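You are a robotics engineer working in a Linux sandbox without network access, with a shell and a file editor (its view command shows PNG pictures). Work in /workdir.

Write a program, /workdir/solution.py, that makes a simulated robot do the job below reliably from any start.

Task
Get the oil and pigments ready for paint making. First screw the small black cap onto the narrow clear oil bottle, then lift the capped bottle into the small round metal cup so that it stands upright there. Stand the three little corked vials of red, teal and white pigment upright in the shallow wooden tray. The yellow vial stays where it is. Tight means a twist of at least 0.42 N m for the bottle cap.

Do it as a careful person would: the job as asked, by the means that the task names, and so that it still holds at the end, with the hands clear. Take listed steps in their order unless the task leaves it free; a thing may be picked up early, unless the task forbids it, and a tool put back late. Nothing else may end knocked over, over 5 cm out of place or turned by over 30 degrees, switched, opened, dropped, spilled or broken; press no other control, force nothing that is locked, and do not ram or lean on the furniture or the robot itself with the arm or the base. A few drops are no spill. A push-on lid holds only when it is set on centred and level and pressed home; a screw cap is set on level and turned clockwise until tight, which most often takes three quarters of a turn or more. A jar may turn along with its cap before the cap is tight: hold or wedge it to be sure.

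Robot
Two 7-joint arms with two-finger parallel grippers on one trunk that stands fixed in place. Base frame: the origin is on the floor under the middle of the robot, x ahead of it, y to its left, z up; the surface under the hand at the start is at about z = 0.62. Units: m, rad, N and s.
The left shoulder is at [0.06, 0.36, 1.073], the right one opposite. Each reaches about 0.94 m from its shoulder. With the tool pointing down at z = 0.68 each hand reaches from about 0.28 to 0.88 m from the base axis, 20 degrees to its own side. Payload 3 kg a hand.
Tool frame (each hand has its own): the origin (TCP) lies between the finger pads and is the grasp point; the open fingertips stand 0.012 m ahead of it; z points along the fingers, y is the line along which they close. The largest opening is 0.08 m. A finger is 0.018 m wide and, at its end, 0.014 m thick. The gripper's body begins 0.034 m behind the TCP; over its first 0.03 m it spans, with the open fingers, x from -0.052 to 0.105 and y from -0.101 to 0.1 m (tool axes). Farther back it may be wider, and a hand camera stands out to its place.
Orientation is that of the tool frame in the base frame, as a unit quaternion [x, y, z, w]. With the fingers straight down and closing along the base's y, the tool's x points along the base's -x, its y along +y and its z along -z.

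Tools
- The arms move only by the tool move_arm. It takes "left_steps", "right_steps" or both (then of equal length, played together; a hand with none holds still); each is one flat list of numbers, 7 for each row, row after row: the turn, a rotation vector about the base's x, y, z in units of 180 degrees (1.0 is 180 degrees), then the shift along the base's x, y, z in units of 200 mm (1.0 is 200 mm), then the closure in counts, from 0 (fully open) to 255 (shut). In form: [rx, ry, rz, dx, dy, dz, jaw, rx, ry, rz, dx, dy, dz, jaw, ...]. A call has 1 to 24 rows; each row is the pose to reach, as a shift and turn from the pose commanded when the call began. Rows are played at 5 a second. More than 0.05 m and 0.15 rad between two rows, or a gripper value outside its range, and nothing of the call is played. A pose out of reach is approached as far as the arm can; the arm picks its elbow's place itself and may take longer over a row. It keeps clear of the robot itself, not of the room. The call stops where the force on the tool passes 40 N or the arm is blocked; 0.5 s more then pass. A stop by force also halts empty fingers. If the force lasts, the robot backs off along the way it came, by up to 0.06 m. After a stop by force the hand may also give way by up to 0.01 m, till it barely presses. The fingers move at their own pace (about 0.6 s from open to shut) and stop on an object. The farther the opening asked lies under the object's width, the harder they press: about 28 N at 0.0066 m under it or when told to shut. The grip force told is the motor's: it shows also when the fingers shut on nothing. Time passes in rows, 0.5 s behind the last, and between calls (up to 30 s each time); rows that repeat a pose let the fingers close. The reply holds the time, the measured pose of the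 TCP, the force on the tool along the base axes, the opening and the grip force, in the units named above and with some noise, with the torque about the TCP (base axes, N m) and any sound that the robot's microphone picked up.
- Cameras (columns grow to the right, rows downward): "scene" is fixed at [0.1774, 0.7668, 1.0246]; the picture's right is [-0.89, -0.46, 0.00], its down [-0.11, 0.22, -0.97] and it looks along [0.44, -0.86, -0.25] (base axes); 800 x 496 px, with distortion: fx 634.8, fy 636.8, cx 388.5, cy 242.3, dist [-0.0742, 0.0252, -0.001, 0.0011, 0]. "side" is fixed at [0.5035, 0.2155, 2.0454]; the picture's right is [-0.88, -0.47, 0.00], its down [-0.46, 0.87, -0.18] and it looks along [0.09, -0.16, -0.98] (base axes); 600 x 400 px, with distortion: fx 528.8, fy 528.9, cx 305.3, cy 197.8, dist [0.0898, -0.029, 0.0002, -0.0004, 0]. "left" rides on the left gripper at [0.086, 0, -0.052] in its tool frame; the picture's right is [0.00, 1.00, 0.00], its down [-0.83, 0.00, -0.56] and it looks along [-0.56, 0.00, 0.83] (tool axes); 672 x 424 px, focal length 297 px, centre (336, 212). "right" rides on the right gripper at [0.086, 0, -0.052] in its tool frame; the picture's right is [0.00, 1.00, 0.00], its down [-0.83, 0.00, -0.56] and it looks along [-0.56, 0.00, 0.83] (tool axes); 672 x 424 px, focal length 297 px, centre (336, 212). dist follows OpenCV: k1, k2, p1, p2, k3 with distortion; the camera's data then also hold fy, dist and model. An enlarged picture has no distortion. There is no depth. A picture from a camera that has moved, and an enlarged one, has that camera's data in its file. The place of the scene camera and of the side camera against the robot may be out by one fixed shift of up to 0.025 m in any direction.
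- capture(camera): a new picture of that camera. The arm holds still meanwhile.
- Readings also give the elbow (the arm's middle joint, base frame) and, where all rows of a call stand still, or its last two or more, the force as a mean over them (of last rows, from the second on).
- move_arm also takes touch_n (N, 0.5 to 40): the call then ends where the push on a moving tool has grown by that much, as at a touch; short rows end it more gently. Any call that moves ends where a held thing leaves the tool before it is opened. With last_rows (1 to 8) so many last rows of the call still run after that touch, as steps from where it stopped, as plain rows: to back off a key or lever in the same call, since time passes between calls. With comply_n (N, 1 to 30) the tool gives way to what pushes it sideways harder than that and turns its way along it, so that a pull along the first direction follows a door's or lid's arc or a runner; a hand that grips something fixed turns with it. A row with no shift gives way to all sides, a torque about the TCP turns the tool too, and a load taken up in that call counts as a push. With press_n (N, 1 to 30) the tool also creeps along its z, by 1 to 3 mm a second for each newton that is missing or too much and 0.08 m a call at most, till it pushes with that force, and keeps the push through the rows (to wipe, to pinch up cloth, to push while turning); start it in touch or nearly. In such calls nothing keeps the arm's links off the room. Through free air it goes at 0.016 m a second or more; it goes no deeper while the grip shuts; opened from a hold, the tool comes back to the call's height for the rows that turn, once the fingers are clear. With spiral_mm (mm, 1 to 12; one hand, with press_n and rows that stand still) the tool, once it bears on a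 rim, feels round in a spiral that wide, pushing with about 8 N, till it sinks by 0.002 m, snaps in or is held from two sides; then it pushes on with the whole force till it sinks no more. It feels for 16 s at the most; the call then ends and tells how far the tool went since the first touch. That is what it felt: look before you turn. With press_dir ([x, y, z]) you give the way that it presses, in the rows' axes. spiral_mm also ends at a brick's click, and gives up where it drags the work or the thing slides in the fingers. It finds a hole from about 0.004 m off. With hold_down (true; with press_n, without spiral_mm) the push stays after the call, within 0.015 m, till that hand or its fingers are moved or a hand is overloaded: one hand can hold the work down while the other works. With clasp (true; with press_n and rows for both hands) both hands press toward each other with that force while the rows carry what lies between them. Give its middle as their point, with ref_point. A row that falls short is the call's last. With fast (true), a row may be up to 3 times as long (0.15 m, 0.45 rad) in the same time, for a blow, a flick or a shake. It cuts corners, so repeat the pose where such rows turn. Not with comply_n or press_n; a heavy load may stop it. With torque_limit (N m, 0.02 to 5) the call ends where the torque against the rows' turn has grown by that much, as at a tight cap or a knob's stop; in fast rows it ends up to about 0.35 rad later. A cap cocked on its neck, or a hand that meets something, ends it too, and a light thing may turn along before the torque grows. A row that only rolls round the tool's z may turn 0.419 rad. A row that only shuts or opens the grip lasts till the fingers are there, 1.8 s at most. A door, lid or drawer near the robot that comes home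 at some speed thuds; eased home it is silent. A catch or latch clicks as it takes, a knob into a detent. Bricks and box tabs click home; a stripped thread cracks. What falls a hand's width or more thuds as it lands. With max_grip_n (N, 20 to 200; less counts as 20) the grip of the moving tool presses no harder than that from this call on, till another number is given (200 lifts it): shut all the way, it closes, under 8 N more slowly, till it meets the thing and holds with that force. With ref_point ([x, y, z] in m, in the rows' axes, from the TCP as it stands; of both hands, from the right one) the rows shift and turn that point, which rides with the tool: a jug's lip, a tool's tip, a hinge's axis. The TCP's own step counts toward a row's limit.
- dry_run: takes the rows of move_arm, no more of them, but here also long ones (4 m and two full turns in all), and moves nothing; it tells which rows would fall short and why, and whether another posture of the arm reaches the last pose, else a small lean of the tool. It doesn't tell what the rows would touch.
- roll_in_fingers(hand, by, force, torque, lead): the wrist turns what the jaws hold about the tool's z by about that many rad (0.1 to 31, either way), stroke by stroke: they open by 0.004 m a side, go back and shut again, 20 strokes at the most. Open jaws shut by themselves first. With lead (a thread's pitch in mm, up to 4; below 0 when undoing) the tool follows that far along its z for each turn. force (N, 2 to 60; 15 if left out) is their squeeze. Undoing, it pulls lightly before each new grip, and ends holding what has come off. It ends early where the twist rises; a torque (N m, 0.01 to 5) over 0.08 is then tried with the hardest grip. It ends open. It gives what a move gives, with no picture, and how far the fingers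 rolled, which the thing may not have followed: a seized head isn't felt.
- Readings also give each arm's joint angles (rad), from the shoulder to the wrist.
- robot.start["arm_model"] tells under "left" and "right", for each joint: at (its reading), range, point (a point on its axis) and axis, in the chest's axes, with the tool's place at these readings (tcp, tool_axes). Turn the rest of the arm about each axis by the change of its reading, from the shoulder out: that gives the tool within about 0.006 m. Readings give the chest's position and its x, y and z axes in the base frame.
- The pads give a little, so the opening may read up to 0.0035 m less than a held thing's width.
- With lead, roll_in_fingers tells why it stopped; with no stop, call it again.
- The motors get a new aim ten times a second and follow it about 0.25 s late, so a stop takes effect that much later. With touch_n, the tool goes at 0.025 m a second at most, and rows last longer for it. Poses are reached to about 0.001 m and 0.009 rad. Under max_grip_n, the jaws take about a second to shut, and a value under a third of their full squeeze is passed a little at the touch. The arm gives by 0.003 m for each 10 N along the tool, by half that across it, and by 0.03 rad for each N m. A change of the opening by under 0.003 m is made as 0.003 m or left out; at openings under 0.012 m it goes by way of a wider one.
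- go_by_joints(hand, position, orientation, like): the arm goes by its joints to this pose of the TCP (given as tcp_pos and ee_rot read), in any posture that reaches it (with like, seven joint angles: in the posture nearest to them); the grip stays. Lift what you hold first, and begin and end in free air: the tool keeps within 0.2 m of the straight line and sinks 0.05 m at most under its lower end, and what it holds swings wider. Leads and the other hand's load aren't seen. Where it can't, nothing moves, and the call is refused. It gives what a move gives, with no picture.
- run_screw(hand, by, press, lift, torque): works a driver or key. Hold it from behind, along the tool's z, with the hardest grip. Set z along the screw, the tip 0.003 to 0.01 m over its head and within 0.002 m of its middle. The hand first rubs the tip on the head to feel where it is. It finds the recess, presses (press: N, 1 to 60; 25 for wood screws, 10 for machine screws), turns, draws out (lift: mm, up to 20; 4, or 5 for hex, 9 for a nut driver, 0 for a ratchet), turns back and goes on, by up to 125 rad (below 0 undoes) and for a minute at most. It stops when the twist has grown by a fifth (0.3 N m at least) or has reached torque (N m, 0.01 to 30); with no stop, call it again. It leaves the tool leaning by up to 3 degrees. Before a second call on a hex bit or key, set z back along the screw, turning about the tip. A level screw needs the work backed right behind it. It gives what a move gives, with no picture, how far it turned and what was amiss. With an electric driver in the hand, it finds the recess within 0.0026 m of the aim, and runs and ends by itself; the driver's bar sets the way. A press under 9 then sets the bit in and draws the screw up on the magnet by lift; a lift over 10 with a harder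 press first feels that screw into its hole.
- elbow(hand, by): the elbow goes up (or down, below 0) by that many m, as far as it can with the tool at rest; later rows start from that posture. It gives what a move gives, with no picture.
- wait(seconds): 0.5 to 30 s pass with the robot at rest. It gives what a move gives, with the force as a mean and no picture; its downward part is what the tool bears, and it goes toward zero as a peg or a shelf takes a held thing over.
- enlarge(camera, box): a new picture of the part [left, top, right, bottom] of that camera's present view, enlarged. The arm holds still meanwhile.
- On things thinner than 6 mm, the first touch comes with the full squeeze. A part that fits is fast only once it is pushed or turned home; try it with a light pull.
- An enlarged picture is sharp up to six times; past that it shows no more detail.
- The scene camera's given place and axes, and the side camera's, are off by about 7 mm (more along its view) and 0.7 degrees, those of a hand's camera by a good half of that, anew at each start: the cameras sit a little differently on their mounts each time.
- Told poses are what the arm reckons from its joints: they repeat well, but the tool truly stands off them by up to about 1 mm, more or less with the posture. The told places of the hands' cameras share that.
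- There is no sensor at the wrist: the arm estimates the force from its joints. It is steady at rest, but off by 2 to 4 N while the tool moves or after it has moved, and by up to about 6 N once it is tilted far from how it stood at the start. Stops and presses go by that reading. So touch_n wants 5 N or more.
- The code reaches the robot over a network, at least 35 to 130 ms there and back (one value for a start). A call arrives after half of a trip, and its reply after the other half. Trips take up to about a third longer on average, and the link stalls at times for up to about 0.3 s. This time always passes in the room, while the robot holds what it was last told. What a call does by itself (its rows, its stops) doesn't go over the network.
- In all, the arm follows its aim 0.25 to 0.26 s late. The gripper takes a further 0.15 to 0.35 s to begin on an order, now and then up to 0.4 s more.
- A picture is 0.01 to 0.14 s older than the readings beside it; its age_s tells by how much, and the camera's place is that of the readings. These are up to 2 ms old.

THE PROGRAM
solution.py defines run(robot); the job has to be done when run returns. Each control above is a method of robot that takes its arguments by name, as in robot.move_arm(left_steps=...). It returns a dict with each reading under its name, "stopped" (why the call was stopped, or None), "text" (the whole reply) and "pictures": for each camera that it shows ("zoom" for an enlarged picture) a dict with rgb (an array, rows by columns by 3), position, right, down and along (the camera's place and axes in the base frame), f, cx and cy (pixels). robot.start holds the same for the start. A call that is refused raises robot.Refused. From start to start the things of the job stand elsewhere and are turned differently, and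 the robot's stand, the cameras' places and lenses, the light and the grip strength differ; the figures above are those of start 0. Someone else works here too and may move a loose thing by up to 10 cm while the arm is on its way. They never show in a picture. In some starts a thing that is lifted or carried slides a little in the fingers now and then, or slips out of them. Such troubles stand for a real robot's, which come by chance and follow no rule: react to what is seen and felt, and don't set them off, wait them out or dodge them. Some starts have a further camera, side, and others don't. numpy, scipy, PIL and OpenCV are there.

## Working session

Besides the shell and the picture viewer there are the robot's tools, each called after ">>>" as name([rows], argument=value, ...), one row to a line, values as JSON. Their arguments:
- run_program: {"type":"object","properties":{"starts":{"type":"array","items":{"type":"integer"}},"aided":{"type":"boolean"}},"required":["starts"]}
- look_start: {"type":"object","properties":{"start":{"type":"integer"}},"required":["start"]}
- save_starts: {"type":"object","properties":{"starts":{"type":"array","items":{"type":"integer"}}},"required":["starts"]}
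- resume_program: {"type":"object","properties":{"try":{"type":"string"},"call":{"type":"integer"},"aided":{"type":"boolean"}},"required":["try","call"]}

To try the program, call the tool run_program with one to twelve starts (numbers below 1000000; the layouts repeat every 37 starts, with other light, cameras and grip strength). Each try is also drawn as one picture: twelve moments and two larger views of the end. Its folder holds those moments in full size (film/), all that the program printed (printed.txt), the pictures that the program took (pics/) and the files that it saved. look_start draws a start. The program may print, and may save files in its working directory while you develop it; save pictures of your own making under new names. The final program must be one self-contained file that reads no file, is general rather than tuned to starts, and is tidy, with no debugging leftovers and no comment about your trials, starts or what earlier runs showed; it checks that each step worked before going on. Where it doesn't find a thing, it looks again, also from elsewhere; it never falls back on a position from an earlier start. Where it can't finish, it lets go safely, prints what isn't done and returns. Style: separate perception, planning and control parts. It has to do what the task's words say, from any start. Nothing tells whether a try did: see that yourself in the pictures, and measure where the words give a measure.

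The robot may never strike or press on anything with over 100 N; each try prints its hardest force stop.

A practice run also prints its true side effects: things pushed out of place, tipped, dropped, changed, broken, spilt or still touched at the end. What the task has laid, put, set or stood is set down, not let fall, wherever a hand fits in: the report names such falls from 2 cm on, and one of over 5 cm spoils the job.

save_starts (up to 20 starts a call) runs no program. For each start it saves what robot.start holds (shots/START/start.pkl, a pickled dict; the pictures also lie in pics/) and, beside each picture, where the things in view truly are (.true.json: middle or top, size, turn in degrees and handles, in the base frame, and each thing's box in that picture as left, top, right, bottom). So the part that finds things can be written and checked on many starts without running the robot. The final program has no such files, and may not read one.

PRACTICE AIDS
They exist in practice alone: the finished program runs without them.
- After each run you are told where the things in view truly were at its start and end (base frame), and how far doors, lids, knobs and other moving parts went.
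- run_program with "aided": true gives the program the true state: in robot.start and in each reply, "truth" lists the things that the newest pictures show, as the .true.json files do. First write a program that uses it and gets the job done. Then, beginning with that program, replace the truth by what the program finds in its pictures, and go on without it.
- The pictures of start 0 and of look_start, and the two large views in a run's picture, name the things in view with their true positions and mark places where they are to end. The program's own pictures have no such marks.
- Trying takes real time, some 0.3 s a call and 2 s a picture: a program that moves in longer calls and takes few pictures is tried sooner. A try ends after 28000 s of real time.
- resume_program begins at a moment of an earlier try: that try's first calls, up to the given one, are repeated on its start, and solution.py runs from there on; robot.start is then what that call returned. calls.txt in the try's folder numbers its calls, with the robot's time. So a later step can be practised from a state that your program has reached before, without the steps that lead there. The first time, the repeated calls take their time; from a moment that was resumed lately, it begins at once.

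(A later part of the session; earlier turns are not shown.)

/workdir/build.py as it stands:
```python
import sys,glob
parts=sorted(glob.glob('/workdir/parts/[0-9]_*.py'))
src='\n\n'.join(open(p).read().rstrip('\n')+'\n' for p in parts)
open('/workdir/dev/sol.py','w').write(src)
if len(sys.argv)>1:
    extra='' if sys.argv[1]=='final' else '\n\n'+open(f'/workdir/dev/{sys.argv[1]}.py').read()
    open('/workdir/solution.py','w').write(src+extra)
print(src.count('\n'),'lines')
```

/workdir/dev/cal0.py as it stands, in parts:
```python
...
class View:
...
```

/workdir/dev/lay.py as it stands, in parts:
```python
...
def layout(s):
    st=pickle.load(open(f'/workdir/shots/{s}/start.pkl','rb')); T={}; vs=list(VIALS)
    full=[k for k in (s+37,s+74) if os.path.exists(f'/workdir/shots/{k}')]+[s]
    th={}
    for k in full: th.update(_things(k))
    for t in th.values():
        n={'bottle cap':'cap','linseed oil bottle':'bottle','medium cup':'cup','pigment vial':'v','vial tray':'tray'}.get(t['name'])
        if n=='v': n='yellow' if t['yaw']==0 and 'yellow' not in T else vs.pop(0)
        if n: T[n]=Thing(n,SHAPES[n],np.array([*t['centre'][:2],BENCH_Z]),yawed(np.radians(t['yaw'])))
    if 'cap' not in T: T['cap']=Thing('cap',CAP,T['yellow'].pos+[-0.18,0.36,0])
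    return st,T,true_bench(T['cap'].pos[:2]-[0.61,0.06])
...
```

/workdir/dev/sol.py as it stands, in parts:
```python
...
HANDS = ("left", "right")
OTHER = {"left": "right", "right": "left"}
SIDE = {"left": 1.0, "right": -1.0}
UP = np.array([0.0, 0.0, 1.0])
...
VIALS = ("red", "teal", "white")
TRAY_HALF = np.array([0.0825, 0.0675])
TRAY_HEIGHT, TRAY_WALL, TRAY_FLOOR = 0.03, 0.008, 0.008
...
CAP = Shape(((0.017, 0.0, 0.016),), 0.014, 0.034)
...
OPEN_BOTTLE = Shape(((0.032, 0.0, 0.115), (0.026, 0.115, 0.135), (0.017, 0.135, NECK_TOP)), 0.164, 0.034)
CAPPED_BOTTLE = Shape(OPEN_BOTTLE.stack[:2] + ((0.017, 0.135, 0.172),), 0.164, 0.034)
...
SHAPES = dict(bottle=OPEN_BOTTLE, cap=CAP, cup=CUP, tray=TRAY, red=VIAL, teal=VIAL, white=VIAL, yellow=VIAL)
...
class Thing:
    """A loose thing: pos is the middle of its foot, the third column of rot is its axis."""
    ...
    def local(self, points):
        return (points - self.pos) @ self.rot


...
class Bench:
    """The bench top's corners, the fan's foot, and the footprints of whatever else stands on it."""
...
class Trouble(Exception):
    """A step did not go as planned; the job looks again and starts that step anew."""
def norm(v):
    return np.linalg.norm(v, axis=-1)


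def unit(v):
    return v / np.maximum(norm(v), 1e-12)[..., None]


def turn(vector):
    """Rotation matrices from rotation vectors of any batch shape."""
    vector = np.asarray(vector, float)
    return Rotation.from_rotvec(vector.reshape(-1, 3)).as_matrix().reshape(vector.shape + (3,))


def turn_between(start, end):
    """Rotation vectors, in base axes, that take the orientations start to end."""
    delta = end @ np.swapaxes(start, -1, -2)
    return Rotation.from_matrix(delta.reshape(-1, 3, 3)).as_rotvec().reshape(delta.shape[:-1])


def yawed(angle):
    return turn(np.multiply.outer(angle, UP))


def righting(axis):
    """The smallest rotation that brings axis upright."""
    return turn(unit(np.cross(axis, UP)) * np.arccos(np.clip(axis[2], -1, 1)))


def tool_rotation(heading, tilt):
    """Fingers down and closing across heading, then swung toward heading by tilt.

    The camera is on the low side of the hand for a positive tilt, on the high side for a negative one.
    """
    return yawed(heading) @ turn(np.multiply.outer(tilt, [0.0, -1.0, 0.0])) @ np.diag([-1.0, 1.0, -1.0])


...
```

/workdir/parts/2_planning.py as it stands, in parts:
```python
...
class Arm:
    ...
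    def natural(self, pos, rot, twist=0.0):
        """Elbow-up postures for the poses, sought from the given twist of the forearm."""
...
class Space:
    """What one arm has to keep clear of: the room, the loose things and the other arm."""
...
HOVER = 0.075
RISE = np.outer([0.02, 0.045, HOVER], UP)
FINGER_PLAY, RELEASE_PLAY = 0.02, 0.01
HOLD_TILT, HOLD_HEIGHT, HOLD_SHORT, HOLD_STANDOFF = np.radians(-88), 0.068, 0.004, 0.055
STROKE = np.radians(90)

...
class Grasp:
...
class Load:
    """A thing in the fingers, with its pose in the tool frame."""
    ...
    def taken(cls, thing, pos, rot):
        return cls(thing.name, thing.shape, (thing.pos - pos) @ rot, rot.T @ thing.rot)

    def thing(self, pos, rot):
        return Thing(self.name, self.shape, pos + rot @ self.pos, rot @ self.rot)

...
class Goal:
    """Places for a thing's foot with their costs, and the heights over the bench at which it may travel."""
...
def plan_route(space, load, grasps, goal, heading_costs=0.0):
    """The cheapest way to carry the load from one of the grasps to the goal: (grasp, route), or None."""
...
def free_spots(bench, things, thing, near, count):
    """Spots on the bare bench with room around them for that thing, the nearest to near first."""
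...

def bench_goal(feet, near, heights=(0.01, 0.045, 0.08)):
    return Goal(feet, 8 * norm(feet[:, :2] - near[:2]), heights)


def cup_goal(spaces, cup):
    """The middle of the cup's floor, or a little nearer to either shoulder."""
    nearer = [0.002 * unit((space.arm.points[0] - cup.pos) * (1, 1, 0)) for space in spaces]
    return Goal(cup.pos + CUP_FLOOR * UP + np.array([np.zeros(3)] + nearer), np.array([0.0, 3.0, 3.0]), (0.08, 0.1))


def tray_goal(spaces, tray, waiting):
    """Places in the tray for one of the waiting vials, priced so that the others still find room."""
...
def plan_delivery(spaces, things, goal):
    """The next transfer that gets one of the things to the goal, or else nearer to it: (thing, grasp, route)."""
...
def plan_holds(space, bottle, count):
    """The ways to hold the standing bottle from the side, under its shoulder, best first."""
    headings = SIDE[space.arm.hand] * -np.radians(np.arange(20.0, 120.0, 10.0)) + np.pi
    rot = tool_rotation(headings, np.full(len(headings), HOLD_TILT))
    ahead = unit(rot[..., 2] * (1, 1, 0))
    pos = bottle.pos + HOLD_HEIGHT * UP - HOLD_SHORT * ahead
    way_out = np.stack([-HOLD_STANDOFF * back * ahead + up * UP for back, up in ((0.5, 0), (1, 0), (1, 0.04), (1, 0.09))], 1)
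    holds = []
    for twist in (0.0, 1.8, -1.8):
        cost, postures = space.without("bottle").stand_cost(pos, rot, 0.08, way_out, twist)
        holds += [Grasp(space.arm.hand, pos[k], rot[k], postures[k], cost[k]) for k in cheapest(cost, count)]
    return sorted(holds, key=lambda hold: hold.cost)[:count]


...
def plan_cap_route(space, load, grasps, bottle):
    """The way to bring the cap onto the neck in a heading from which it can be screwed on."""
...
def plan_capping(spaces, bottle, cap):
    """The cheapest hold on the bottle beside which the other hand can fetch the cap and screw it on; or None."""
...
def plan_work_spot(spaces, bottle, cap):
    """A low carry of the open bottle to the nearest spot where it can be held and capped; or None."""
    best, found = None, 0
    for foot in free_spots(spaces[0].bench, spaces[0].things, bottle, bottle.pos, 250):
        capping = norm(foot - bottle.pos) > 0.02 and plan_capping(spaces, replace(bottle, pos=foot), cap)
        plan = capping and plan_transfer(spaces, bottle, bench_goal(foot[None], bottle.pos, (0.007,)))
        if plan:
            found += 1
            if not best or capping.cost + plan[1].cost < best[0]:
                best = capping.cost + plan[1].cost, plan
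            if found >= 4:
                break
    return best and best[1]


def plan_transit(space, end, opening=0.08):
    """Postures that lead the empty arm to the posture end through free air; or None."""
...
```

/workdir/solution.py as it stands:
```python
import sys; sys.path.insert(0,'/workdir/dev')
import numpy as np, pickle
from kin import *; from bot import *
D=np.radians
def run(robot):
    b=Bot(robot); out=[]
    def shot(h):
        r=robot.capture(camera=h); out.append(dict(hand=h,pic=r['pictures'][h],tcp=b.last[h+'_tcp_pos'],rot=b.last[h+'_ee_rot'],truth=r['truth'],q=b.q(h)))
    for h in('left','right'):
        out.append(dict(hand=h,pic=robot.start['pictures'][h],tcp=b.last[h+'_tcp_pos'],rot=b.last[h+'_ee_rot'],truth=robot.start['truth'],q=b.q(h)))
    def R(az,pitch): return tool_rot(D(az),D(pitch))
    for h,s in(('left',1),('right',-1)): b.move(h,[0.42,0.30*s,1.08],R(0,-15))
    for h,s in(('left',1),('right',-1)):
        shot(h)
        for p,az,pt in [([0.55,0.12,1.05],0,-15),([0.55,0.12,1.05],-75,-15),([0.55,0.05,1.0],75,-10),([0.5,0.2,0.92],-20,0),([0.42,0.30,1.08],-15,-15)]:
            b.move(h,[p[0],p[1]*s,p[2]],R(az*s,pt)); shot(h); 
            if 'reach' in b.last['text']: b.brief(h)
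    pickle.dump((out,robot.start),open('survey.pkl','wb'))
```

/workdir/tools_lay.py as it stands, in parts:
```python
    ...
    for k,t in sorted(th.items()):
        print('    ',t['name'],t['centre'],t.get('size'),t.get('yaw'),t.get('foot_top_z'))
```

```bash
cd /workdir && df -h . | tail -1 && grep -h -i -E "stopped|touch|sank|torque" runs/00[567]*/printed.txt | sed 's/.*q7//' | cut -c1-260 | sort | uniq | head -12; cat > parts/3_control.py <<'E'
# ======================================================================================
# Control: moves
# ======================================================================================

class Hands:
    """The robot's two arms: their readings, and moves given as poses in the base frame."""
    WIDEST = 0.08

    def __init__(self, robot):
        self.robot, self.readings = robot, robot.start
        self.arms = {hand: Arm(robot.start, hand) for hand in HANDS}
        self.jaw = dict.fromkeys(HANDS, 0.0)

    def read(self, hand, what):
        return np.array(self.readings[f"{hand}_{what}"], float)

    def pose(self, hand):
        return self.read(hand, "tcp_pos"), Rotation.from_quat(self.read(hand, "ee_rot")).as_matrix()

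    def joints(self, hand):
        return self.read(hand, "joint angles")

    def opening(self, hand):
        return float(self.read(hand, "opening"))

    def balls(self, hand):
        return self.arms[hand].balls(self.joints(hand), self.opening(hand))

    def play(self, hand, turns, shifts, **options):
        """One call of move_arm. Returns why it stopped, or None."""
        rows = np.c_[np.asarray(turns) / np.pi, np.asarray(shifts) / 0.2, np.full(len(turns), self.jaw[hand])]
        self.readings = self.robot.move_arm(**{f"{hand}_steps": rows.ravel().tolist()}, **options)
        return self.readings["stopped"]

    def stay(self, hand, rows, **options):
        return self.play(hand, np.zeros((rows, 3)), np.zeros((rows, 3)), **options)

    def follow(self, hand, positions, rotations, step=0.025, **options):
        """Go through the poses in rows of at most step. Returns why the move stopped, or None."""
        pos, rot = self.pose(hand)
        positions, rotations = np.vstack([pos, positions]), np.concatenate([rot[None], rotations])
        turns = turn_between(rotations[:-1], rotations[1:])
        rows = np.maximum(norm(np.diff(positions, axis=0)) / step, norm(turns) / 0.09) + 1e-6
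        marks = np.r_[0, np.cumsum(rows)]
        at = np.interp(np.linspace(0, marks[-1], int(np.ceil(marks[-1])) + 1)[1:], marks, np.arange(len(marks)))
        leg = np.minimum(at.astype(int), len(rows) - 1)
        share = (at - leg)[:, None]
        path = positions[leg] + share * (positions[leg + 1] - positions[leg])
        facing = turn(share * turns[leg]) @ rotations[leg]
        for first in range(0, len(path), 24):
            part = slice(first, first + 24)
            stopped = self.play(hand, turn_between(rot, facing[part]), path[part] - pos, **options)
            if stopped:
                return stopped
            pos, rot = path[part][-1], facing[part][-1]
        return None

    def move(self, hand, pos, rot=None, step=0.025, **options):
        return self.follow(hand, pos[None], (self.pose(hand)[1] if rot is None else rot)[None], step, **options)

    def settle(self, hand, pos, rot, tolerance=0.0004):
        """Close the last small gap to a pose in free air."""
        for _ in range(3):
            at, facing = self.pose(hand)
            if norm(pos - at) < tolerance and norm(turn_between(facing, rot)) < 10 * tolerance:
                break
            expect_free(self.move(hand, pos, rot, 0.01))
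        if norm(pos - self.pose(hand)[0]) > 0.003:
            raise Trouble(f"the {hand} hand does not reach its place")

    def set_opening(self, hand, width):
        self.jaw[hand] = float(np.clip(255 * (1 - width / self.WIDEST), 0, 255))
        self.stay(hand, 1)

    def go(self, hand, postures):
        """Go by the joints through the postures, in stretches short enough to keep to the planned line."""
        for posture in postures:
            start = self.joints(hand)
            for joints in np.linspace(start, posture, 2 + int(np.abs(posture - start)[:6].max() / 0.9))[1:]:
                pos, rot = self.arms[hand].pose(joints)
                self.readings = self.robot.go_by_joints(hand=hand, position=pos.tolist(), like=joints.tolist(),
                                                        orientation=Rotation.from_matrix(rot).as_quat().tolist())
                expect_free(self.readings["stopped"])

    def twist(self, hand):
        """The torque on the tool about the vertical, as a mean of a few readings at rest."""
        values = []
        for _ in range(3):
            self.readings = self.robot.wait(seconds=0.5)
            values.append(self.read(hand, "ft_torque")[2])
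        return float(np.mean(values))


def expect_free(stopped):
    if stopped:
        raise Trouble(f"a move was stopped: {stopped}")


# ======================================================================================
# Control: skills and the job
# ======================================================================================

class Worker:
    """Looks, picks, carries and screws, checking each step."""
    SURVEY = ((0.42, 0.30, 1.08, 0, -15), (0.55, 0.12, 1.05, -70, -12), (0.55, 0.08, 1.03, 70, -10),
              (0.50, 0.20, 0.93, -20, 0))
    TIGHT = 0.42

    def __init__(self, robot):
        self.robot, self.hands, self.eyes = robot, Hands(robot), Eyes()
        self.loads = dict.fromkeys(HANDS)
        self.holding = None

    @property
    def things(self):
        return self.eyes.things

    # ---- looking

    def view(self, hand, picture=None):
        hands, load = self.hands, self.loads[hand]
        picture = picture or self.robot.capture(camera=hand)["pictures"][hand]
        return View(hand, picture, hands.pose(hand), hands.opening(hand), hands.balls(OTHER[hand]),
                    load and load.thing(*hands.pose(hand)))

    def survey(self):
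        """Picture the bench from high up with both hands, and find everything on it."""
        views = [self.view(hand, self.robot.start["pictures"].get(hand)) for hand in HANDS]
        for hand in HANDS:
            expect_free(self.hands.move(hand, *self.hands.arms[hand].pose(self.hands.arms[hand].rest), step=0.045))
        for hand in HANDS:
            for x, y, z, heading, tilt in self.SURVEY:
                rot = tool_rotation(np.radians(heading) * SIDE[hand], np.radians(tilt))
                expect_free(self.hands.move(hand, np.array([x, y * SIDE[hand], z]), rot, 0.045))
                views.append(self.view(hand))
            expect_free(self.hands.move(hand, *self.hands.arms[hand].pose(self.hands.arms[hand].rest), step=0.045))
            views.append(self.view(hand))
        self.eyes.survey(views)

    def look(self, hand, *names):
        """Take a fresh look; the named things must show, to this hand's camera or else to the other's."""
        wanted = set(names)
        for camera in (hand, OTHER[hand]):
            wanted -= self.eyes.update(self.view(camera), self.carried())
            if not wanted:
                return
        raise Trouble(f"cannot see the {' and the '.join(sorted(wanted))}")

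    def carried(self):
        return {load.name for load in self.loads.values() if load}

    def overview(self):
        """Look over the bench again, from more and more places, until nothing is missing."""
        seen = set()
        for hand in HANDS:
            self.rest(hand)
        for hand in HANDS:
            seen |= self.eyes.update(self.view(hand), ())
        for hand, pos, rot in plan_viewpoints():
            if seen >= self.eyes.wanted:
                break
            joints, reached = self.hands.arms[hand].natural(pos, rot)
            self.rest(OTHER[hand])
            way = reached and plan_transit(self.space(hand), joints)
            if way:
                self.hands.go(hand, way)
                seen |= self.eyes.update(self.view(hand), ())
        self.eyes.forget(self.eyes.wanted - seen)

    # ---- getting about

    def space(self, hand, other_at_rest=False):
        hands, other = self.hands, self.hands.arms[OTHER[hand]]
        balls = other.balls(other.rest, hands.WIDEST) if other_at_rest else hands.balls(OTHER[hand])
        things = [thing for thing in self.things.values() if thing.name not in self.carried()]
        return Space(hands.arms[hand], hands.joints(hand), self.eyes.bench, things, balls)

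    def spaces(self):
        return [self.space(hand, other_at_rest=True) for hand in HANDS]

    def transit(self, hand, joints):
        way = plan_transit(self.space(hand), joints, self.hands.opening(hand))
        if way is None:
            raise Trouble(f"no free way for the {hand} arm")
        self.hands.go(hand, way)

    def rest(self, hand):
        if np.abs(self.hands.joints(hand) - self.hands.arms[hand].rest).max() > 0.3:
            self.transit(hand, self.hands.arms[hand].rest)

    def approach(self, grasp, name, opening, offsets):
        """Come to a grasp by way of the offsets, following the thing with the camera at each of them."""
        hand, hands = grasp.hand, self.hands
        planned = self.things[name].pos.copy()
        self.transit(hand, grasp.postures[-1])
        hands.set_opening(hand, opening)
        for offset in offsets:
            self.look(hand, name)
            shift = self.things[name].pos - planned
            if norm(shift) > 0.008:
                raise Trouble(f"the {name} is not where it was")
            if offset is not None:
                at = hands.pose(hand)[0]
                hands.settle(hand, grasp.pos + shift + self.last_offset, grasp.rot, 0.001)
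                expect_free(hands.move(hand, grasp.pos + shift + offset, grasp.rot, 0.006, touch_n=10))
        hands.settle(hand, grasp.pos + shift, grasp.rot)
E
```

```text
/dev/vda        252G  1.9G   80G   3% /
 -0.031 ["stopped in row 6 (left hand): the force on the tool changed by as much as was asked; the commanded pose now lies on the row's line, as far along as the tool got"]
 1.965 ['the left tool went since the first touch: [-0.0022, -0.0011, -0.0093]', 'stopped in row 10 (left hand): it sank and bears again, or is held from two sides; the commanded pose is now the measured one']
down right t 16.5 p [0.522, 0.1254, 0.7034] F [0.0, -1.3, 3.4] T [-0.37, -0.11, -0.02] op 0.08 gf 0.1 q [0.382, 1.152, 0.202, 1.669, 1.953, 1.234, 0.216] stopped in row 5 (right hand): the arm was blocked (hand on something outside); the commanded pose is now 
stopped stopped in row 4 (left hand): the force on the tool changed by as much as was asked; the commanded pose now lies on the row's line, as far along as the tool got
stopped stopped in row 5 (right hand): the arm was blocked (hand on something outside); the commanded pose is now the measured one
stopped stopped in row 6 (left hand): the force on the tool changed by as much as was asked; the commanded pose now lies on the row's line, as far along as the tool got
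touch left t 29.0 p [0.519, 0.1977, 0.8022] F [1.2, 0.8, 1.6] T [-0.12, 0.15, -0.03] op 0.0324 gf 37.9 q [1.314, 0.593, -0.871, 2.358, 0.906, 0.572, 1.977] stopped in row 4 (left hand): the force on the tool changed by as much as was asked; the commanded pose 
```

```bash
cd /workdir && python3 - <<'E'
p='/workdir/parts/3_control.py'; s=open(p).read()
a=s.index("    def approach(self, grasp")
s=s[:a]+'''    def move_in(self, hand, pos, rot, step, touch):
        """A guarded move toward something, remembered so that the hand can leave the same way."""
        self.ways_out[hand].append(self.hands.pose(hand)[0])
        return self.hands.move(hand, pos, rot, step, touch_n=touch)

    def back_out(self, hand):
        while self.ways_out[hand]:
            expect_free(self.hands.move(hand, self.ways_out[hand].pop(), step=0.015))

    def let_go(self, hand):
        if self.hands.jaw[hand] == 255:
            self.hands.set_opening(hand, self.hands.opening(hand) + RELEASE_PLAY + 0.002)
        self.loads[hand] = None
        self.back_out(hand)

    # ---- picking and placing

    def approach(self, grasp, name, opening, stations):
        """Come to a grasp by way of the stations, following the thing with the camera. Returns the pose reached."""
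        hand, hands = grasp.hand, self.hands
        planned = self.things[name].grip_point
        self.transit(hand, grasp.postures[-1])
        hands.set_opening(hand, opening)
        for k, station in enumerate(stations):
            if k and self.move_in(hand, pos + station, grasp.rot, 0.006, 10):
                raise Trouble(f"touched something on the way to the {name}")
            self.look(hand, name, insist=not k)
            pos = grasp.pos + self.things[name].grip_point - planned
            if norm(pos - grasp.pos) > 0.008:
                raise Trouble(f"the {name} is not where it was")
            hands.settle(hand, pos + station, grasp.rot, 0.001 if station.any() else 0.0005)
        return pos, grasp.rot

    def close_on(self, hand, name, width):
        hands = self.hands
        hands.set_opening(hand, width + 0.006)
        hands.set_opening(hand, 0.0)
        hands.stay(hand, 2)
        if not -0.008 < hands.opening(hand) - width < 0.003:
            raise Trouble(f"the fingers did not close on the {name} as expected")

    def pick(self, name, grasp):
        shape = self.things[name].shape
        pos, rot = self.approach(grasp, name, shape.grip_width + FINGER_PLAY, (RISE[-1], np.zeros(3)))
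        self.close_on(grasp.hand, name, shape.grip_width)
        self.loads[grasp.hand] = Load.taken(self.things[name], pos, rot)
        self.ways_out[grasp.hand].clear()

    def check_grip(self, hand, stopped=None):
        load = self.loads[hand]
        if self.hands.opening(hand) < load.shape.grip_width / 2:
            self.loads[hand] = None
            self.eyes.dropped(load.thing(*self.hands.pose(hand)))
            raise Trouble(f"the {load.name} slipped out of the fingers")
        expect_free(stopped)

    def carry(self, hand, planner, target=None):
        """Carry the load to above its place, following the target with the camera. Returns the place."""
        hands = self.hands
        for _ in range(4):
            here = Grasp(hand, *hands.pose(hand), hands.joints(hand)[None], 0.0)
            plan = planner(self.space(hand), self.loads[hand], [here])
            if not plan:
                raise Trouble(f"no free way for the {self.loads[hand].name}")
            route, foot = plan[1], plan[1].foot
            anchor = target and self.things[target].local(foot)
            far = int(np.sum(norm((route.pos - route.pos[-1])[:, :2]) > 0.1))
            for part in (slice(0, far), slice(far, None))[far < 6:]:
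                part = part if far >= 6 else slice(None)
                self.check_grip(hand, hands.follow(hand, route.pos[part], route.rot[part], 0.02))
                self.look(hand, target, insist=part.stop is not None or far < 6)
                if target:
                    foot = self.things[target].pos + self.things[target].rot @ anchor
                if norm(foot - route.foot) > 0.008:
                    break
            else:
                return foot
        raise Trouble(f"the {target} keeps moving")

    def line_up(self, hand, foot):
        """Bring the load upright and exactly over the place. Returns the tool's pose with the load set down."""
        load, (pos, rot) = self.loads[hand], self.hands.pose(hand)
        rot = righting(rot @ load.rot[:, 2]) @ rot
        down = foot - rot @ load.pos
        self.hands.settle(hand, np.r_[down[:2], pos[2]], rot)
        self.check_grip(hand)
        return down, rot

    def lower(self, hand, down, rot, beyond):
        """Lower the load until it bears. Returns how far above the pose down that was."""
        hands = self.hands
        self.ways_out[hand].append(np.r_[down[:2], max(hands.pose(hand)[0][2], down[2] + HOVER)])
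        stopped = hands.pose(hand)[0][2] > down[2] + 0.012 and hands.move(hand, down + 0.01 * UP, rot, 0.005, touch_n=7)
        self.check_grip(hand)
        if not stopped:
            stopped = hands.move(hand, down - beyond * UP, rot, 0.0015, touch_n=5)
            self.check_grip(hand)
        return hands.pose(hand)[0][2] - down[2] if stopped else -np.inf

    def set_down(self, hand, foot):
        name = self.loads[hand].name
        height = self.lower(hand, *self.line_up(hand, foot), 0.007)
        if not -0.005 < height < 0.012:
            raise Trouble(f"the {name} did not come to rest where it should")
        self.things[name] = replace(self.loads[hand].thing(*self.hands.pose(hand)), pos=foot, rot=np.eye(3))
        self.let_go(hand)
        self.look(hand, name)

    def transfer(self, name, grasp, planner, target=None):
        self.rest(OTHER[grasp.hand])
        self.pick(name, grasp)
        self.set_down(grasp.hand, self.carry(grasp.hand, planner, target))

    def shift(self, name, grasp, foot, heights):
        """Move a thing to another spot of the bench."""
        goal = Goal(foot[None], np.zeros(1), heights)
        self.transfer(name, grasp, lambda *state: plan_route(*state, goal))

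    def deliver(self, names, target, goal_of):
        """Take one of the named things to the target, or first to a spot from which that can be done."""
        goal = goal_of()
        plan = plan_delivery(self.spaces(), [self.things[name] for name in names], goal)
        if not plan:
            raise Trouble(f"no way to bring the {' or the '.join(names)} to the {target}")
        thing, grasp, route = plan
        if norm(goal.feet - route.foot).min() > 1e-6:
            return self.shift(thing.name, grasp, route.foot, BENCH_HEIGHTS)
        known = self.things[target].pos.copy()
        return self.transfer(thing.name, grasp, lambda *state: (
            norm(self.things[target].pos - known) < 0.008 and plan_route(*state, goal)
            or plan_route(*state, goal_of())), target)

    def recover(self):
        """Put down whatever is held, free both hands and look over the bench again."""
        for hand in sorted(HANDS, key=lambda hand: not self.loads[hand]):
            if self.loads[hand]:
                self.back_out(hand)
                thing = self.loads[hand].thing(*self.hands.pose(hand))
                spots = free_spots(self.eyes.bench, self.space(hand).things, thing, thing.pos, 120)[::3]
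                goal = bench_goal(spots, thing.pos, BENCH_HEIGHTS + (0.2,))
                self.set_down(hand, self.carry(hand, lambda *state: plan_route(*state, goal)))
            self.let_go(hand)
        if self.eyes.lost or self.unsure:
            self.overview()

    # ---- the cap

    def hold_bottle(self, hold):
        back = -HOLD_STANDOFF * unit(hold.rot[:, 2] * (1, 1, 0))
        self.approach(hold, "bottle", self.hands.WIDEST, (back + HOLD_RISE * UP, back, np.zeros(3)))
        self.close_on(hold.hand, "bottle", 2 * OPEN_BOTTLE.radius)

    def seat_cap(self, hand):
        """Set the carried cap on the neck so that it sinks to the start of the thread."""
        hands = self.hands
        foot = self.carry(hand, lambda *state: plan_cap_route(*state, self.things["bottle"]), "bottle")
        down, rot = self.line_up(hand, foot)
        height = self.lower(hand, down - SEATED * UP, rot, 0.006)
        print("seat", height)
        if height > SEATED / 2:
            hands.stay(hand, 10, press_n=8, spiral_mm=4)
            print(hands.readings["text"][-300:])
            self.check_grip(hand)
            height = hands.pose(hand)[0][2] - down[2] + SEATED
        if not abs(height) < SEATED / 2:
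            raise Trouble("the cap does not sit on the neck")

    def screw_cap(self, hand):
        """Turn the seated cap clockwise, stroke by stroke, until it takes well over the twist asked for."""
        hands = self.hands
        start, turned = hands.pose(hand)[1], 0.0
        self.loads[hand] = None
        for _ in range(10):
            hands.play(hand, np.outer(np.linspace(0, -STROKE, 21)[1:], UP), np.zeros((20, 3)),
                       press_n=6, torque_limit=self.TIGHT + 0.15)
            turned -= turn_between(start, hands.pose(hand)[1])[2]
            loaded = hands.twist(hand)
            hands.set_opening(hand, CAP.grip_width + RELEASE_PLAY)
            twist = loaded - hands.twist(hand)
            print("stroke", round(turned, 2), round(twist, 2), hands.pose(hand)[0])
            if twist > self.TIGHT + 0.08:
                return turned
            expect_free(hands.move(hand, hands.pose(hand)[0], start))
            self.close_on(hand, "cap", CAP.grip_width)
        raise Trouble("the cap does not get tight")

    # ---- the steps of the job

    def cap_bottle(self):
        bottle, cap = self.things["bottle"], self.things["cap"]
        capping = plan_capping(self.spaces(), bottle, cap)
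        if not capping or capping.cost > 5 and not self.bottle_shifted:
            move = plan_work_spot(self.spaces(), bottle, cap)
            if move:
                self.shift("bottle", move[0], move[1].foot, OPEN_BOTTLE_HEIGHTS)
                self.bottle_shifted = True
                return
        if not capping:
            raise Trouble("no way to hold the bottle and reach it with the cap")
        holder, turner = capping.hold.hand, capping.grasp.hand
        self.rest(turner)
        self.hold_bottle(capping.hold)
        self.pick("cap", capping.grasp)
        self.seat_cap(turner)
        self.screw_cap(turner)
        self.eyes.capped()
        self.let_go(turner)
        self.rest(turner)
        self.let_go(holder)

    def bottle_into_cup(self):
        self.deliver(["bottle"], "cup", lambda: cup_goal(self.spaces(), self.things["cup"]))

    def vial_into_tray(self):
        names = [name for name in VIALS if name in self.things and not self.in_tray(name)]
        self.deliver(names, "tray", lambda: tray_goal(self.spaces(), self.things["tray"],
                                                      [self.things[name] for name in names]))

    def in_tray(self, name):
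        vial, tray = self.things.get(name), self.things.get("tray")
        return bool(vial and tray and vial.upright and (np.abs(tray.local(vial.pos)[:2]) < TRAY_HALF - TRAY_WALL).all())

    def open_steps(self):
        """What is not done yet, in the order of the job: {description: (step, things that it needs)}."""
        bottle, cup = self.things.get("bottle"), self.things.get("cup")
        steps = {}
        if not (bottle and bottle.shape is CAPPED_BOTTLE):
            steps["the cap is not tight on the bottle"] = self.cap_bottle, ("bottle", "cap")
        if not (bottle and cup and bottle.upright and norm((bottle.pos - cup.pos)[:2]) < 0.02):
            steps["the bottle does not stand in the cup"] = self.bottle_into_cup, ("bottle", "cup")
        if not all(map(self.in_tray, VIALS)):
            steps["not all three vials stand in the tray"] = self.vial_into_tray, ("tray",)
        return steps


def run(robot):
    worker = Worker(robot)
    worker.survey()
    troubles = 0
    while troubles < 6:
        steps = worker.open_steps()
        if not steps:
            worker.overview()
            if not worker.open_steps():
                break
            continue
        try:
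            next(iter(steps.values()))[0]()
        except Trouble as trouble:
            print("trouble:", trouble)
            troubles += 1
            worker.recover()
    for text in worker.open_steps():
        print("Not done:", text)
'''
def rep(a,b):
    global s
    assert s.count(a)>=1,a
    s=s.replace(a,b)
a=s.index("    def look(self, hand"); b=s.index("    def carried")
s=s[:a]+'''    def look(self, hand, name=None, insist=True):
        """Take a fresh look. If insisted on, the named thing must show, to this hand's camera or to the other's."""
        for camera in (hand, OTHER[hand]):
            view = self.view(camera)
            seen = self.eyes.update(view, self.carried())
            if self.loads[camera]:
                self.loads[camera] = Load.taken(self.eyes.measure_load(view), *self.hands.pose(camera))
            if not self.eyes.lost and (name is None or name in seen or not insist):
                return
        if name in self.eyes.lost or insist and name and name not in seen:
            self.unsure = True
            raise Trouble(f"cannot see the {name}")

'''+s[b:]
rep("        self.holding = None\n","        self.ways_out = {hand: [] for hand in HANDS}\n        self.unsure = self.bottle_shifted = False\n")
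rep("        self.eyes.forget(self.eyes.wanted - seen)\n","        self.unsure = False\n")
rep("seen >= self.eyes.wanted","seen >= self.eyes.wanted and not self.eyes.lost")
open(p,'w').write(s)
p='/workdir/parts/2_planning.py'; s=open(p).read()
rep("HOLD_TILT, HOLD_HEIGHT, HOLD_SHORT, HOLD_STANDOFF = np.radians(-88), 0.068, 0.004, 0.055\n","HOLD_TILT, HOLD_HEIGHT, HOLD_SHORT = np.radians(-88), 0.068, 0.004\nHOLD_STANDOFF, HOLD_RISE = 0.055, 0.09\nBENCH_HEIGHTS, OPEN_BOTTLE_HEIGHTS = (0.01, 0.045, 0.08), (0.007,)\nSEATED = 0.009\n")
rep("heights=(0.01, 0.045, 0.08)","heights=BENCH_HEIGHTS")
rep("bottle.pos, (0.007,))","bottle.pos, OPEN_BOTTLE_HEIGHTS)")
rep("(1, 0.04), (1, 0.09))","(1, HOLD_RISE / 2), (1, HOLD_RISE))")
s+='''

def plan_viewpoints():
    """Poses from which the hands' cameras see the bench from many sides: (hand, position, rotation)."""
    for x, y, z, heading, tilt in ((0.55, 0.12, 1.05, -40, -10), (0.68, 0.02, 1.06, 0, -10), (0.45, 0.30, 1.0, 0, -25),
                                   (0.55, 0.08, 1.03, 70, -10), (0.62, 0.25, 1.1, -100, -10), (0.62, 0.1, 0.95, -20, 0)):
        for hand in HANDS:
            yield hand, np.array([x, y * SIDE[hand], z]), tool_rotation(np.radians(heading) * SIDE[hand], np.radians(tilt))
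'''
open(p,'w').write(s)
E
cat > parts/1_perception.py <<'E'
class View:
    def __init__(self, hand, picture, pose, opening, other_arm, load):
        self.hand, self.picture, self.pose, self.opening, self.other_arm, self.load = hand, picture, pose, opening, other_arm, load
E
cat > dev/spy.py <<'E'
# ---- dev: records views and calls
import pickle, time
LOG=dict(views=[],calls=[])
class Spy:
    def __init__(s,r): s.r=r; s.start=r.start; s.Refused=r.Refused; s.truth=r.start.get('truth'); s.t=0; s.n=0; LOG['start']={k:v for k,v in r.start.items() if k!='pictures'}
    def __getattr__(s,name):
        def f(**kw):
            out=getattr(s.r,name)(**kw); s.n+=1
            if out.get('truth') is not None and out.get('pictures'): s.truth=out['truth']
            s.t=out.get('t',s.t)
            LOG['calls'].append((name,kw,{k:v for k,v in out.items() if k!='pictures'})); return out
        return f
_view=Worker.view
def view(self,hand,picture=None):
    v=_view(self,hand,picture); v.truth=self.robot.truth; v.index=len(LOG['views']); pic=dict(v.picture); pic['rgb']=cv2.imencode('.png',pic['rgb'])[1]
    L=v.load
    LOG['views'].append(dict(hand=hand,pic=pic,pose=self.hands.pose(hand),opening=self.hands.opening(hand),other=self.hands.balls(OTHER[hand]),load=L and (L.name,L.pos,L.rot),truth=v.truth,t=self.robot.t,call=self.robot.n,
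        carried=self.carried(),known={n:(t.pos.copy(),t.rot.copy(),t.shape is CAPPED_BOTTLE) for n,t in self.things.items()}))
    return v
Worker.view=view
def _trace(name):
    f=getattr(Worker,name)
    def g(self,*a,**k):
        d=[x if isinstance(x,str) else '%s tilt%d %s c%.1f'%(x.hand,round(np.degrees(np.arcsin(-x.rot[2,0]))),x.pos.round(3),x.cost) if isinstance(x,Grasp) else x.round(3) if isinstance(x,np.ndarray) else '' for x in a]
        print('#%d t%.0f'%(self.robot.n,self.robot.t),name,*d); return f(self,*a,**k)
    setattr(Worker,name,g)
for _n in('pick','set_down','hold_bottle','overview'): _trace(_n)
_run=run
def run(robot):
    t=time.time(); s=Spy(robot)
    try: _run(s)
    finally:
        pickle.dump(LOG,open('log.pkl','wb')); print('END calls',s.n,'views',len(LOG['views']),'sim %.0f real %.0f'%(s.t,time.time()-t))
E
cat > dev/aided.py <<'E'
# ---- dev: perception from the truth
NAMES={'bottle cap':'cap','linseed oil bottle':'bottle','medium cup':'cup','pigment vial':'v','vial tray':'tray'}
class Eyes:
    def __init__(s): s.things={}; s.lost=set(); s.wanted=set(SHAPES); s.said=set()
    def named(s,truth):
        out={}; vs=[t for t in truth if NAMES.get(t['name'])=='v']
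        for t in truth:
            n=NAMES.get(t['name'])
            if n and n!='v': out[n]=t
        free=[n for n in VIALS+('yellow',)]
        pairs=sorted((norm(np.array(t['centre'])-s.guess(n)),k,n) for k,t in enumerate(vs) for n in free if n in s.things); used=set()
        for d,k,n in pairs:
            if k not in used and n not in out and (d<0.02 or len(s.things)>=len(s.wanted) and d<0.3): out[n]=vs[k]; used.add(k)
        for k,t in enumerate(vs):
            new=[n for n in free if n not in s.things and n not in out]
            if k not in used and new: out['yellow' if t['yaw']==0 and 'yellow' in new else new[0]]=t
        return out
    def guess(s,n):
        t=s.held if s.held is not None and s.held.name==n else s.things[n]; return t.pos+t.axis*0.028
    held=None
    def make(s,n,t):
        shape=s.things[n].shape if n in s.things else SHAPES[n]; c=np.array(t['centre'])
        return Thing(n,shape,np.r_[c[:2],t['foot_top_z'][0]],yawed(np.radians(t['yaw'])) if n=='tray' else np.eye(3))
    def survey(s,views):
        for v in views: s.update(v,())
        sh=s.things['cap'].pos[:2]-[0.61,0.06]
        s.bench=Bench(np.array([0.358,-0.528])+sh,np.array([1.075,0.468])+sh,np.array([0.895,0.272])+sh,((np.array([0.927,-0.485])+sh,np.array([1.075,-0.215])+sh),))
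    def update(s,view,skip):
        seen=set()
        if view.load is not None: s.held=view.load
        elif not skip: s.held=None
        for n,t in s.named(view.truth).items():
            if n in skip or n not in s.wanted: continue
            new=s.make(n,t)
            if n in s.things and norm(new.pos-s.things[n].pos)>0.003: print('  MOVED',n,s.things[n].pos.round(3),new.pos.round(3),'tilt',t['tilt'],'view',view.index)
            if t['tilt']>20: raise SystemExit('lying %s %s'%(n,t))
            s.things[n]=new; seen.add(n); s.lost.discard(n)
        return seen
    def measure_load(s,view):
        L=view.load; t=s.named(view.truth).get(L.name)
        if t:
            d=np.array(t['centre'])-(L.pos+L.axis*(0.168 if L.name=='bottle' else L.shape.height)/2)
            if norm(d)>0.0017 or t['tilt']>1: print('  SLID',L.name,(d@view.pose[1]*1e3).round(1),'tilt',t['tilt'],'view',view.index)
            return replace(L,pos=L.pos+d)
        return L
    def dropped(s,thing): s.things[thing.name]=thing; s.lost.add(thing.name)
    def capped(s): s.things['bottle'].shape=CAPPED_BOTTLE; del s.things['cap']; s.wanted.discard('cap')
E
cat dev/aided.py dev/spy.py > dev/aided_spy.py; python3 build.py aided_spy && python3 -c "import solution"
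```

```text
1205 lines
```

>>> run_program(starts=[3], aided=true)

```text
start 3: the program crashed; ended at 612 s after 405 calls; force stops 0; side effects: oil bottle is still touched; picture: runs/010_start3/film.png
truly, at the start (base frame, m): linseed oil bottle middle [0.381, 0.236, 0.704], turned 20.0 degrees; medium cup middle [0.855, -0.015, 0.65], turned -115.0 degrees; pigment vial middle [0.468, -0.297, 0.648], turned 98.0 degrees; vial tray middle [0.594, -0.124, 0.635], turned 26.0 degrees; pigment vial middle [0.406, -0.223, 0.648], turned 150.0 degrees; pigment vial middle [0.773, -0.379, 0.648], turned -97.0 degrees; desk fan vanes middle [0.805, 0.257, 0.885], turned to 0.0 degrees (shut 0.0, open 180.0); bottle cap middle [0.56, 0.06, 0.628], turned 0.0 degrees
truly, at the end (base frame, m): linseed oil bottle middle [0.443, 0.244, 0.744], turned 5.0 degrees; medium cup middle [0.855, -0.015, 0.65], turned -115.0 degrees; pigment vial middle [0.468, -0.297, 0.648], turned 98.0 degrees; vial tray middle [0.594, -0.124, 0.635], turned 26.0 degrees; pigment vial middle [0.406, -0.223, 0.648], turned 150.0 degrees; pigment vial middle [0.773, -0.379, 0.648], turned -97.0 degrees; bottle cap middle [0.443, 0.243, 0.824], turned -178.0 degrees; desk fan speed dial middle [0.779, 0.248, 0.667], turned to 0.0 degrees (shut 0.0, open 120.0); top plan chest drawer middle [0.599, -0.03, 0.532], slid to 0.0 (shut 0.0, open 0.613); desk fan vanes middle [0.805, 0.257, 0.885], turned to 0.0 degrees (shut 0.0, open 180.0); blue paint swatch middle [0.443, 0.61, 0.852], turned -90.0 degrees; second plan chest drawer middle [0.599, -0.03, 0.431], slid to 0.0 (shut 0.0, open 0.613); desk fan middle [0.845, 0.272, 0.819], turned -70.0 degrees; light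 box dimmer dial middle [0.516, 0.67, 0.895], turned to 0.0 degrees (shut 0.0, open 120.0)
truly, parts that move: desk fan vanes turns from 0 (shut) to 180 (open) degrees: 0 at the start, 0 to 0 on the way, 0 at the end; light box dimmer dial turns from 0 (shut) to 120 (open) degrees: 0 at the start, 0 to 0 on the way, 0 at the end; desk fan speed dial turns from 0 (shut) to 120 (open) degrees: 0 at the start, 0 to 0 on the way, 0 at the end; top plan chest drawer slides from 0 (shut) to 613 (open) mm: 0 at the start, 0 to 0 on the way, 0 at the end; second plan chest drawer slides from 0 (shut) to 613 (open) mm: 0 at the start, 0 to 0 on the way, 0 at the end; third plan chest drawer slides from 0 (shut) to 613 (open) mm: 0 at the start, 0 to 0 on the way, 0 at the end; fourth plan chest drawer slides from 0 (shut) to 613 (open) mm: 0 at the start, 0 to 0 on the way, 0 at the end
.42 [0.4427 0.2337 0.7847]
stroke 5.03 -0.39 [0.4437 0.2332 0.7847]
trouble: the cap does not get tight
#262 t404 hold_bottle right tilt-88 [0.438 0.231 0.688] c1.2
  MOVED bottle [0.44  0.234 0.62 ] [0.443 0.234 0.62 ] tilt 0 view 39
  MOVED cap [0.56 0.06 0.62] [0.443 0.234 0.776] tilt 0 view 39
#273 t418 pick cap left tilt0 [0.56  0.06  0.634] c0.2
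trouble: the fingers did not close on the cap as expected
#294 t450 hold_bottle right tilt-88 [0.442 0.23  0.688] c0.1
#307 t467 pick cap left tilt0 [0.443 0.233 0.79 ] c1.9
trouble: the cap slipped out of the fingers
#320 t485 overview
  MOVED bottle [0.442 0.234 0.62 ] [0.443 0.238 0.62 ] tilt 0 view 49
  MOVED cap [0.442 0.234 0.819] [0.443 0.238 0.776] tilt 0 view 49
#368 t567 hold_bottle right tilt-88 [0.442 0.234 0.688] c0.1
#385 t591 pick cap left tilt0 [0.443 0.238 0.79 ] c1.8
  MOVED bottle [0.443 0.238 0.62 ] [0.443 0.243 0.658] tilt 2 view 68
  SLID cap [ 0.7 -0.4  1.5] tilt 2 view 68
  SLID cap [1.3 0.3 0.1] tilt 2 view 69
seat -inf
trouble: the cap does not sit on the neck
END calls 405 views 70 sim 612 real 2362
Traceback (most recent call last):
  File "solution.py", line 1199, in run
    next(iter(steps.values()))[0]()
    ~~~~~~~~~~~~~~~~~~~~~~~~~~~~~^^
  File "solution.py", line 1155, in cap_bottle
    self.seat_cap(turner)
    ~~~~~~~~~~~~~^^^^^^^^
  File "solution.py", line 1117, in seat_cap
    raise Trouble("the cap does not sit on the neck")
<run_path>.Trouble: the cap does not sit on the neck

During handling of the above exception, another exception occurred:

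Traceback (most recent call last):
  File "solution.py", line 1285, in run
    try: _run(s)
         ~~~~^^^
  File "solution.py", line 1203, in run
    worker.recover()
    ~~~~~~~~~~~~~~^^
  File "solution.py", line 1088, in recover
    self.back_out(hand)
    ~~~~~~~~~~~~~^^^^^^
  File "solution.py", line 959, in back_out
    expect_free(self.hands.move(hand, self.ways_out[hand].pop(), step=0.015))
    ~~~~~~~~~~~^^^^^^^^^^^^^^^^^^^^^^^^^^^^^^^^^^^^^^^^^^^^^^^^^^^^^^^^^^^^^^
  File "solution.py", line 852, in expect_free
    raise Trouble(f"a move was stopped: {stopped}")
<run_path>.Trouble: a move was stopped: stopped in row 5 (left hand): the held thing left the tool; the commanded pose is now the measured one
```

```bash
cd /workdir && head -32 runs/010_start3/printed.txt | cut -c1-250; head -c 1500 runs/010_start3/calls.txt; ls -la --time-style=full-iso runs/010_start3/pics/*.png | awk '{print $7,$9}' | sed 's#runs.*/##; s/\.[0-9]* / /' | head -45 | tr '\n' ';'
```

```text
#24 t43 pick bottle left tilt15 [0.381 0.236 0.784] c0.9
trouble: the bottle slipped out of the fingers
#37 t72 overview
  MOVED bottle [0.439 0.234 0.627] [0.399 0.235 0.62 ] tilt 0 view 14
#84 t164 pick bottle left tilt0 [0.399 0.235 0.784] c0.7
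#97 t180 set_down left [0.44  0.234 0.62 ]
#102 t187 hold_bottle right tilt-88 [0.438 0.231 0.688] c1.2
#117 t209 pick cap left tilt0 [0.56  0.06  0.634] c0.2
seat 0.00019996456052018274
stroke 1.57 0.02 [0.4394 0.2339 0.7916]
stroke 3.14 0.04 [0.4399 0.2339 0.7887]
stroke 4.68 -0.21 [0.4405 0.2337 0.7854]
stroke 4.73 -0.45 [0.441  0.2341 0.7849]
stroke 4.78 -0.42 [0.4413 0.2341 0.7849]
stroke 4.83 -0.33 [0.4415 0.2341 0.7849]
stroke 4.86 -0.24 [0.4418 0.2341 0.7848]
stroke 4.92 -0.21 [0.4425 0.234  0.7848]
stroke 4.98 -0.42 [0.4427 0.2337 0.7847]
stroke 5.03 -0.39 [0.4437 0.2332 0.7847]
trouble: the cap does not get tight
#262 t404 hold_bottle right tilt-88 [0.438 0.231 0.688] c1.2
  MOVED bottle [0.44  0.234 0.62 ] [0.443 0.234 0.62 ] tilt 0 view 39
  MOVED cap [0.56 0.06 0.62] [0.443 0.234 0.776] tilt 0 view 39
#273 t418 pick cap left tilt0 [0.56  0.06  0.634] c0.2
trouble: the fingers did not close on the cap as expected
#294 t450 hold_bottle right tilt-88 [0.442 0.23  0.688] c0.1
#307 t467 pick cap left tilt0 [0.443 0.233 0.79 ] c1.9
trouble: the cap slipped out of the fingers
#320 t485 overview
  MOVED bottle [0.442 0.234 0.62 ] [0.443 0.238 0.62 ] tilt 0 view 49
  MOVED cap [0.442 0.234 0.819] [0.443 0.238 0.776] tilt 0 view 49
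#368 t567 hold_bottle right tilt-88 [0.442 0.234 0.688] c0.1
1 2.6 s move_arm
2 4.4 s move_arm
3 7.1 s move_arm
4 7.2 s capture
5 10.7 s move_arm
6 10.8 s capture
7 16.2 s move_arm
8 17.6 s move_arm
9 17.7 s capture
10 22.0 s move_arm
11 22.1 s capture
12 24.4 s move_arm
13 24.6 s capture
14 26.6 s move_arm
15 26.7 s capture
16 30.1 s move_arm
17 30.2 s capture
18 35.6 s move_arm
19 37.0 s move_arm
20 37.2 s capture
21 41.5 s move_arm
22 41.6 s capture
23 43.3 s move_arm
24 43.4 s capture
25 58.6 s go_by_joints
26 59.8 s move_arm
27 59.9 s capture
28 63.5 s move_arm
29 63.6 s capture
30 64.5 s move_arm
31 65.3 s move_arm
32 66.1 s move_arm
33 67.1 s move_arm
34 68.3 s move_arm
35 69.3 s move_arm
36 71.0 s move_arm
37 72.2 s move_arm
38 76.7 s go_by_joints
39 76.8 s capture
40 77.1 s capture
41 79.8 s go_by_joints
42 79.9 s capture
43 82.7 s go_by_joints
44 85.4 s go_by_joints
45 85.5 s capture
46 88.2 s go_by_joints
47 91.0 s go_by_joints
48 93.0 s go_by_joints
49 93.1 s capture
50 96.0 s go_by_joints
51 98.0 s go_by_joints
52 100.2 s go_by_joints
53 103.0 s go_by_joints
54 103.1 s capture
55 105.9 s go_by_joints
56 108.0 s go_by_joints
57 110.3 s go_by_joints
58 110.4 s capture
59 112.2 s go_by_joints
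60 114.6 s go_by_joints
61 114.7 s capture
62 116.5 s go_by_joints
63 120.0 s go_by_joints
64 120.1 s capture
65 123.7 s go_by_joints
66 127.2 s go_by_joints
67 127.3 s capture
68 131.1 s go_by_joints
69 133.3 s go_by_joints
70 133.4 s capture
71 135.8 s go_by_joints
72 137.9 s go_by_joints
73 138.1 s capture
74 141.0 s go_by_joints
75 100:00:00 000_left.png;00:00:00 000_right.png;00:00:00 000_scene.png;00:00:00 000_side.png;00:00:00 005_left.png;00:00:00 007_left.png;00:00:00 011_left.png;00:00:00 014_left.png;00:00:00 016_left.png;00:00:00 018_right.png;00:00:00 021_right.png;00:00:00 025_right.png;00:00:00 028_right.png;00:00:00 030_right.png;00:00:00 034_left.png;00:00:00 036_left.png;00:00:00 049_left.png;00:00:00 050_right.png;00:00:00 052_left.png;00:00:00 056_right.png;00:00:00 061_left.png;00:00:00 068_right.png;00:00:00 073_left.png;00:00:00 076_right.png;00:00:00 080_left.png;00:00:00 084_right.png;00:00:00 088_left.png;00:00:00 091_right.png;00:00:00 096_left.png;00:00:00 102_right.png;00:00:00 108_left.png;00:00:00 111_left.png;00:00:00 119_left.png;00:00:00 124_left.png;00:00:00 132_right.png;00:00:00 134_right.png;00:00:00 137_right.png;00:00:00 148_left.png;00:00:00 150_left.png;00:00:00 156_left.png;00:00:00 158_left.png;00:00:00 302_right.png;00:00:00 305_right.png;00:00:00 307_right.png;00:00:00 316_left.png;
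```

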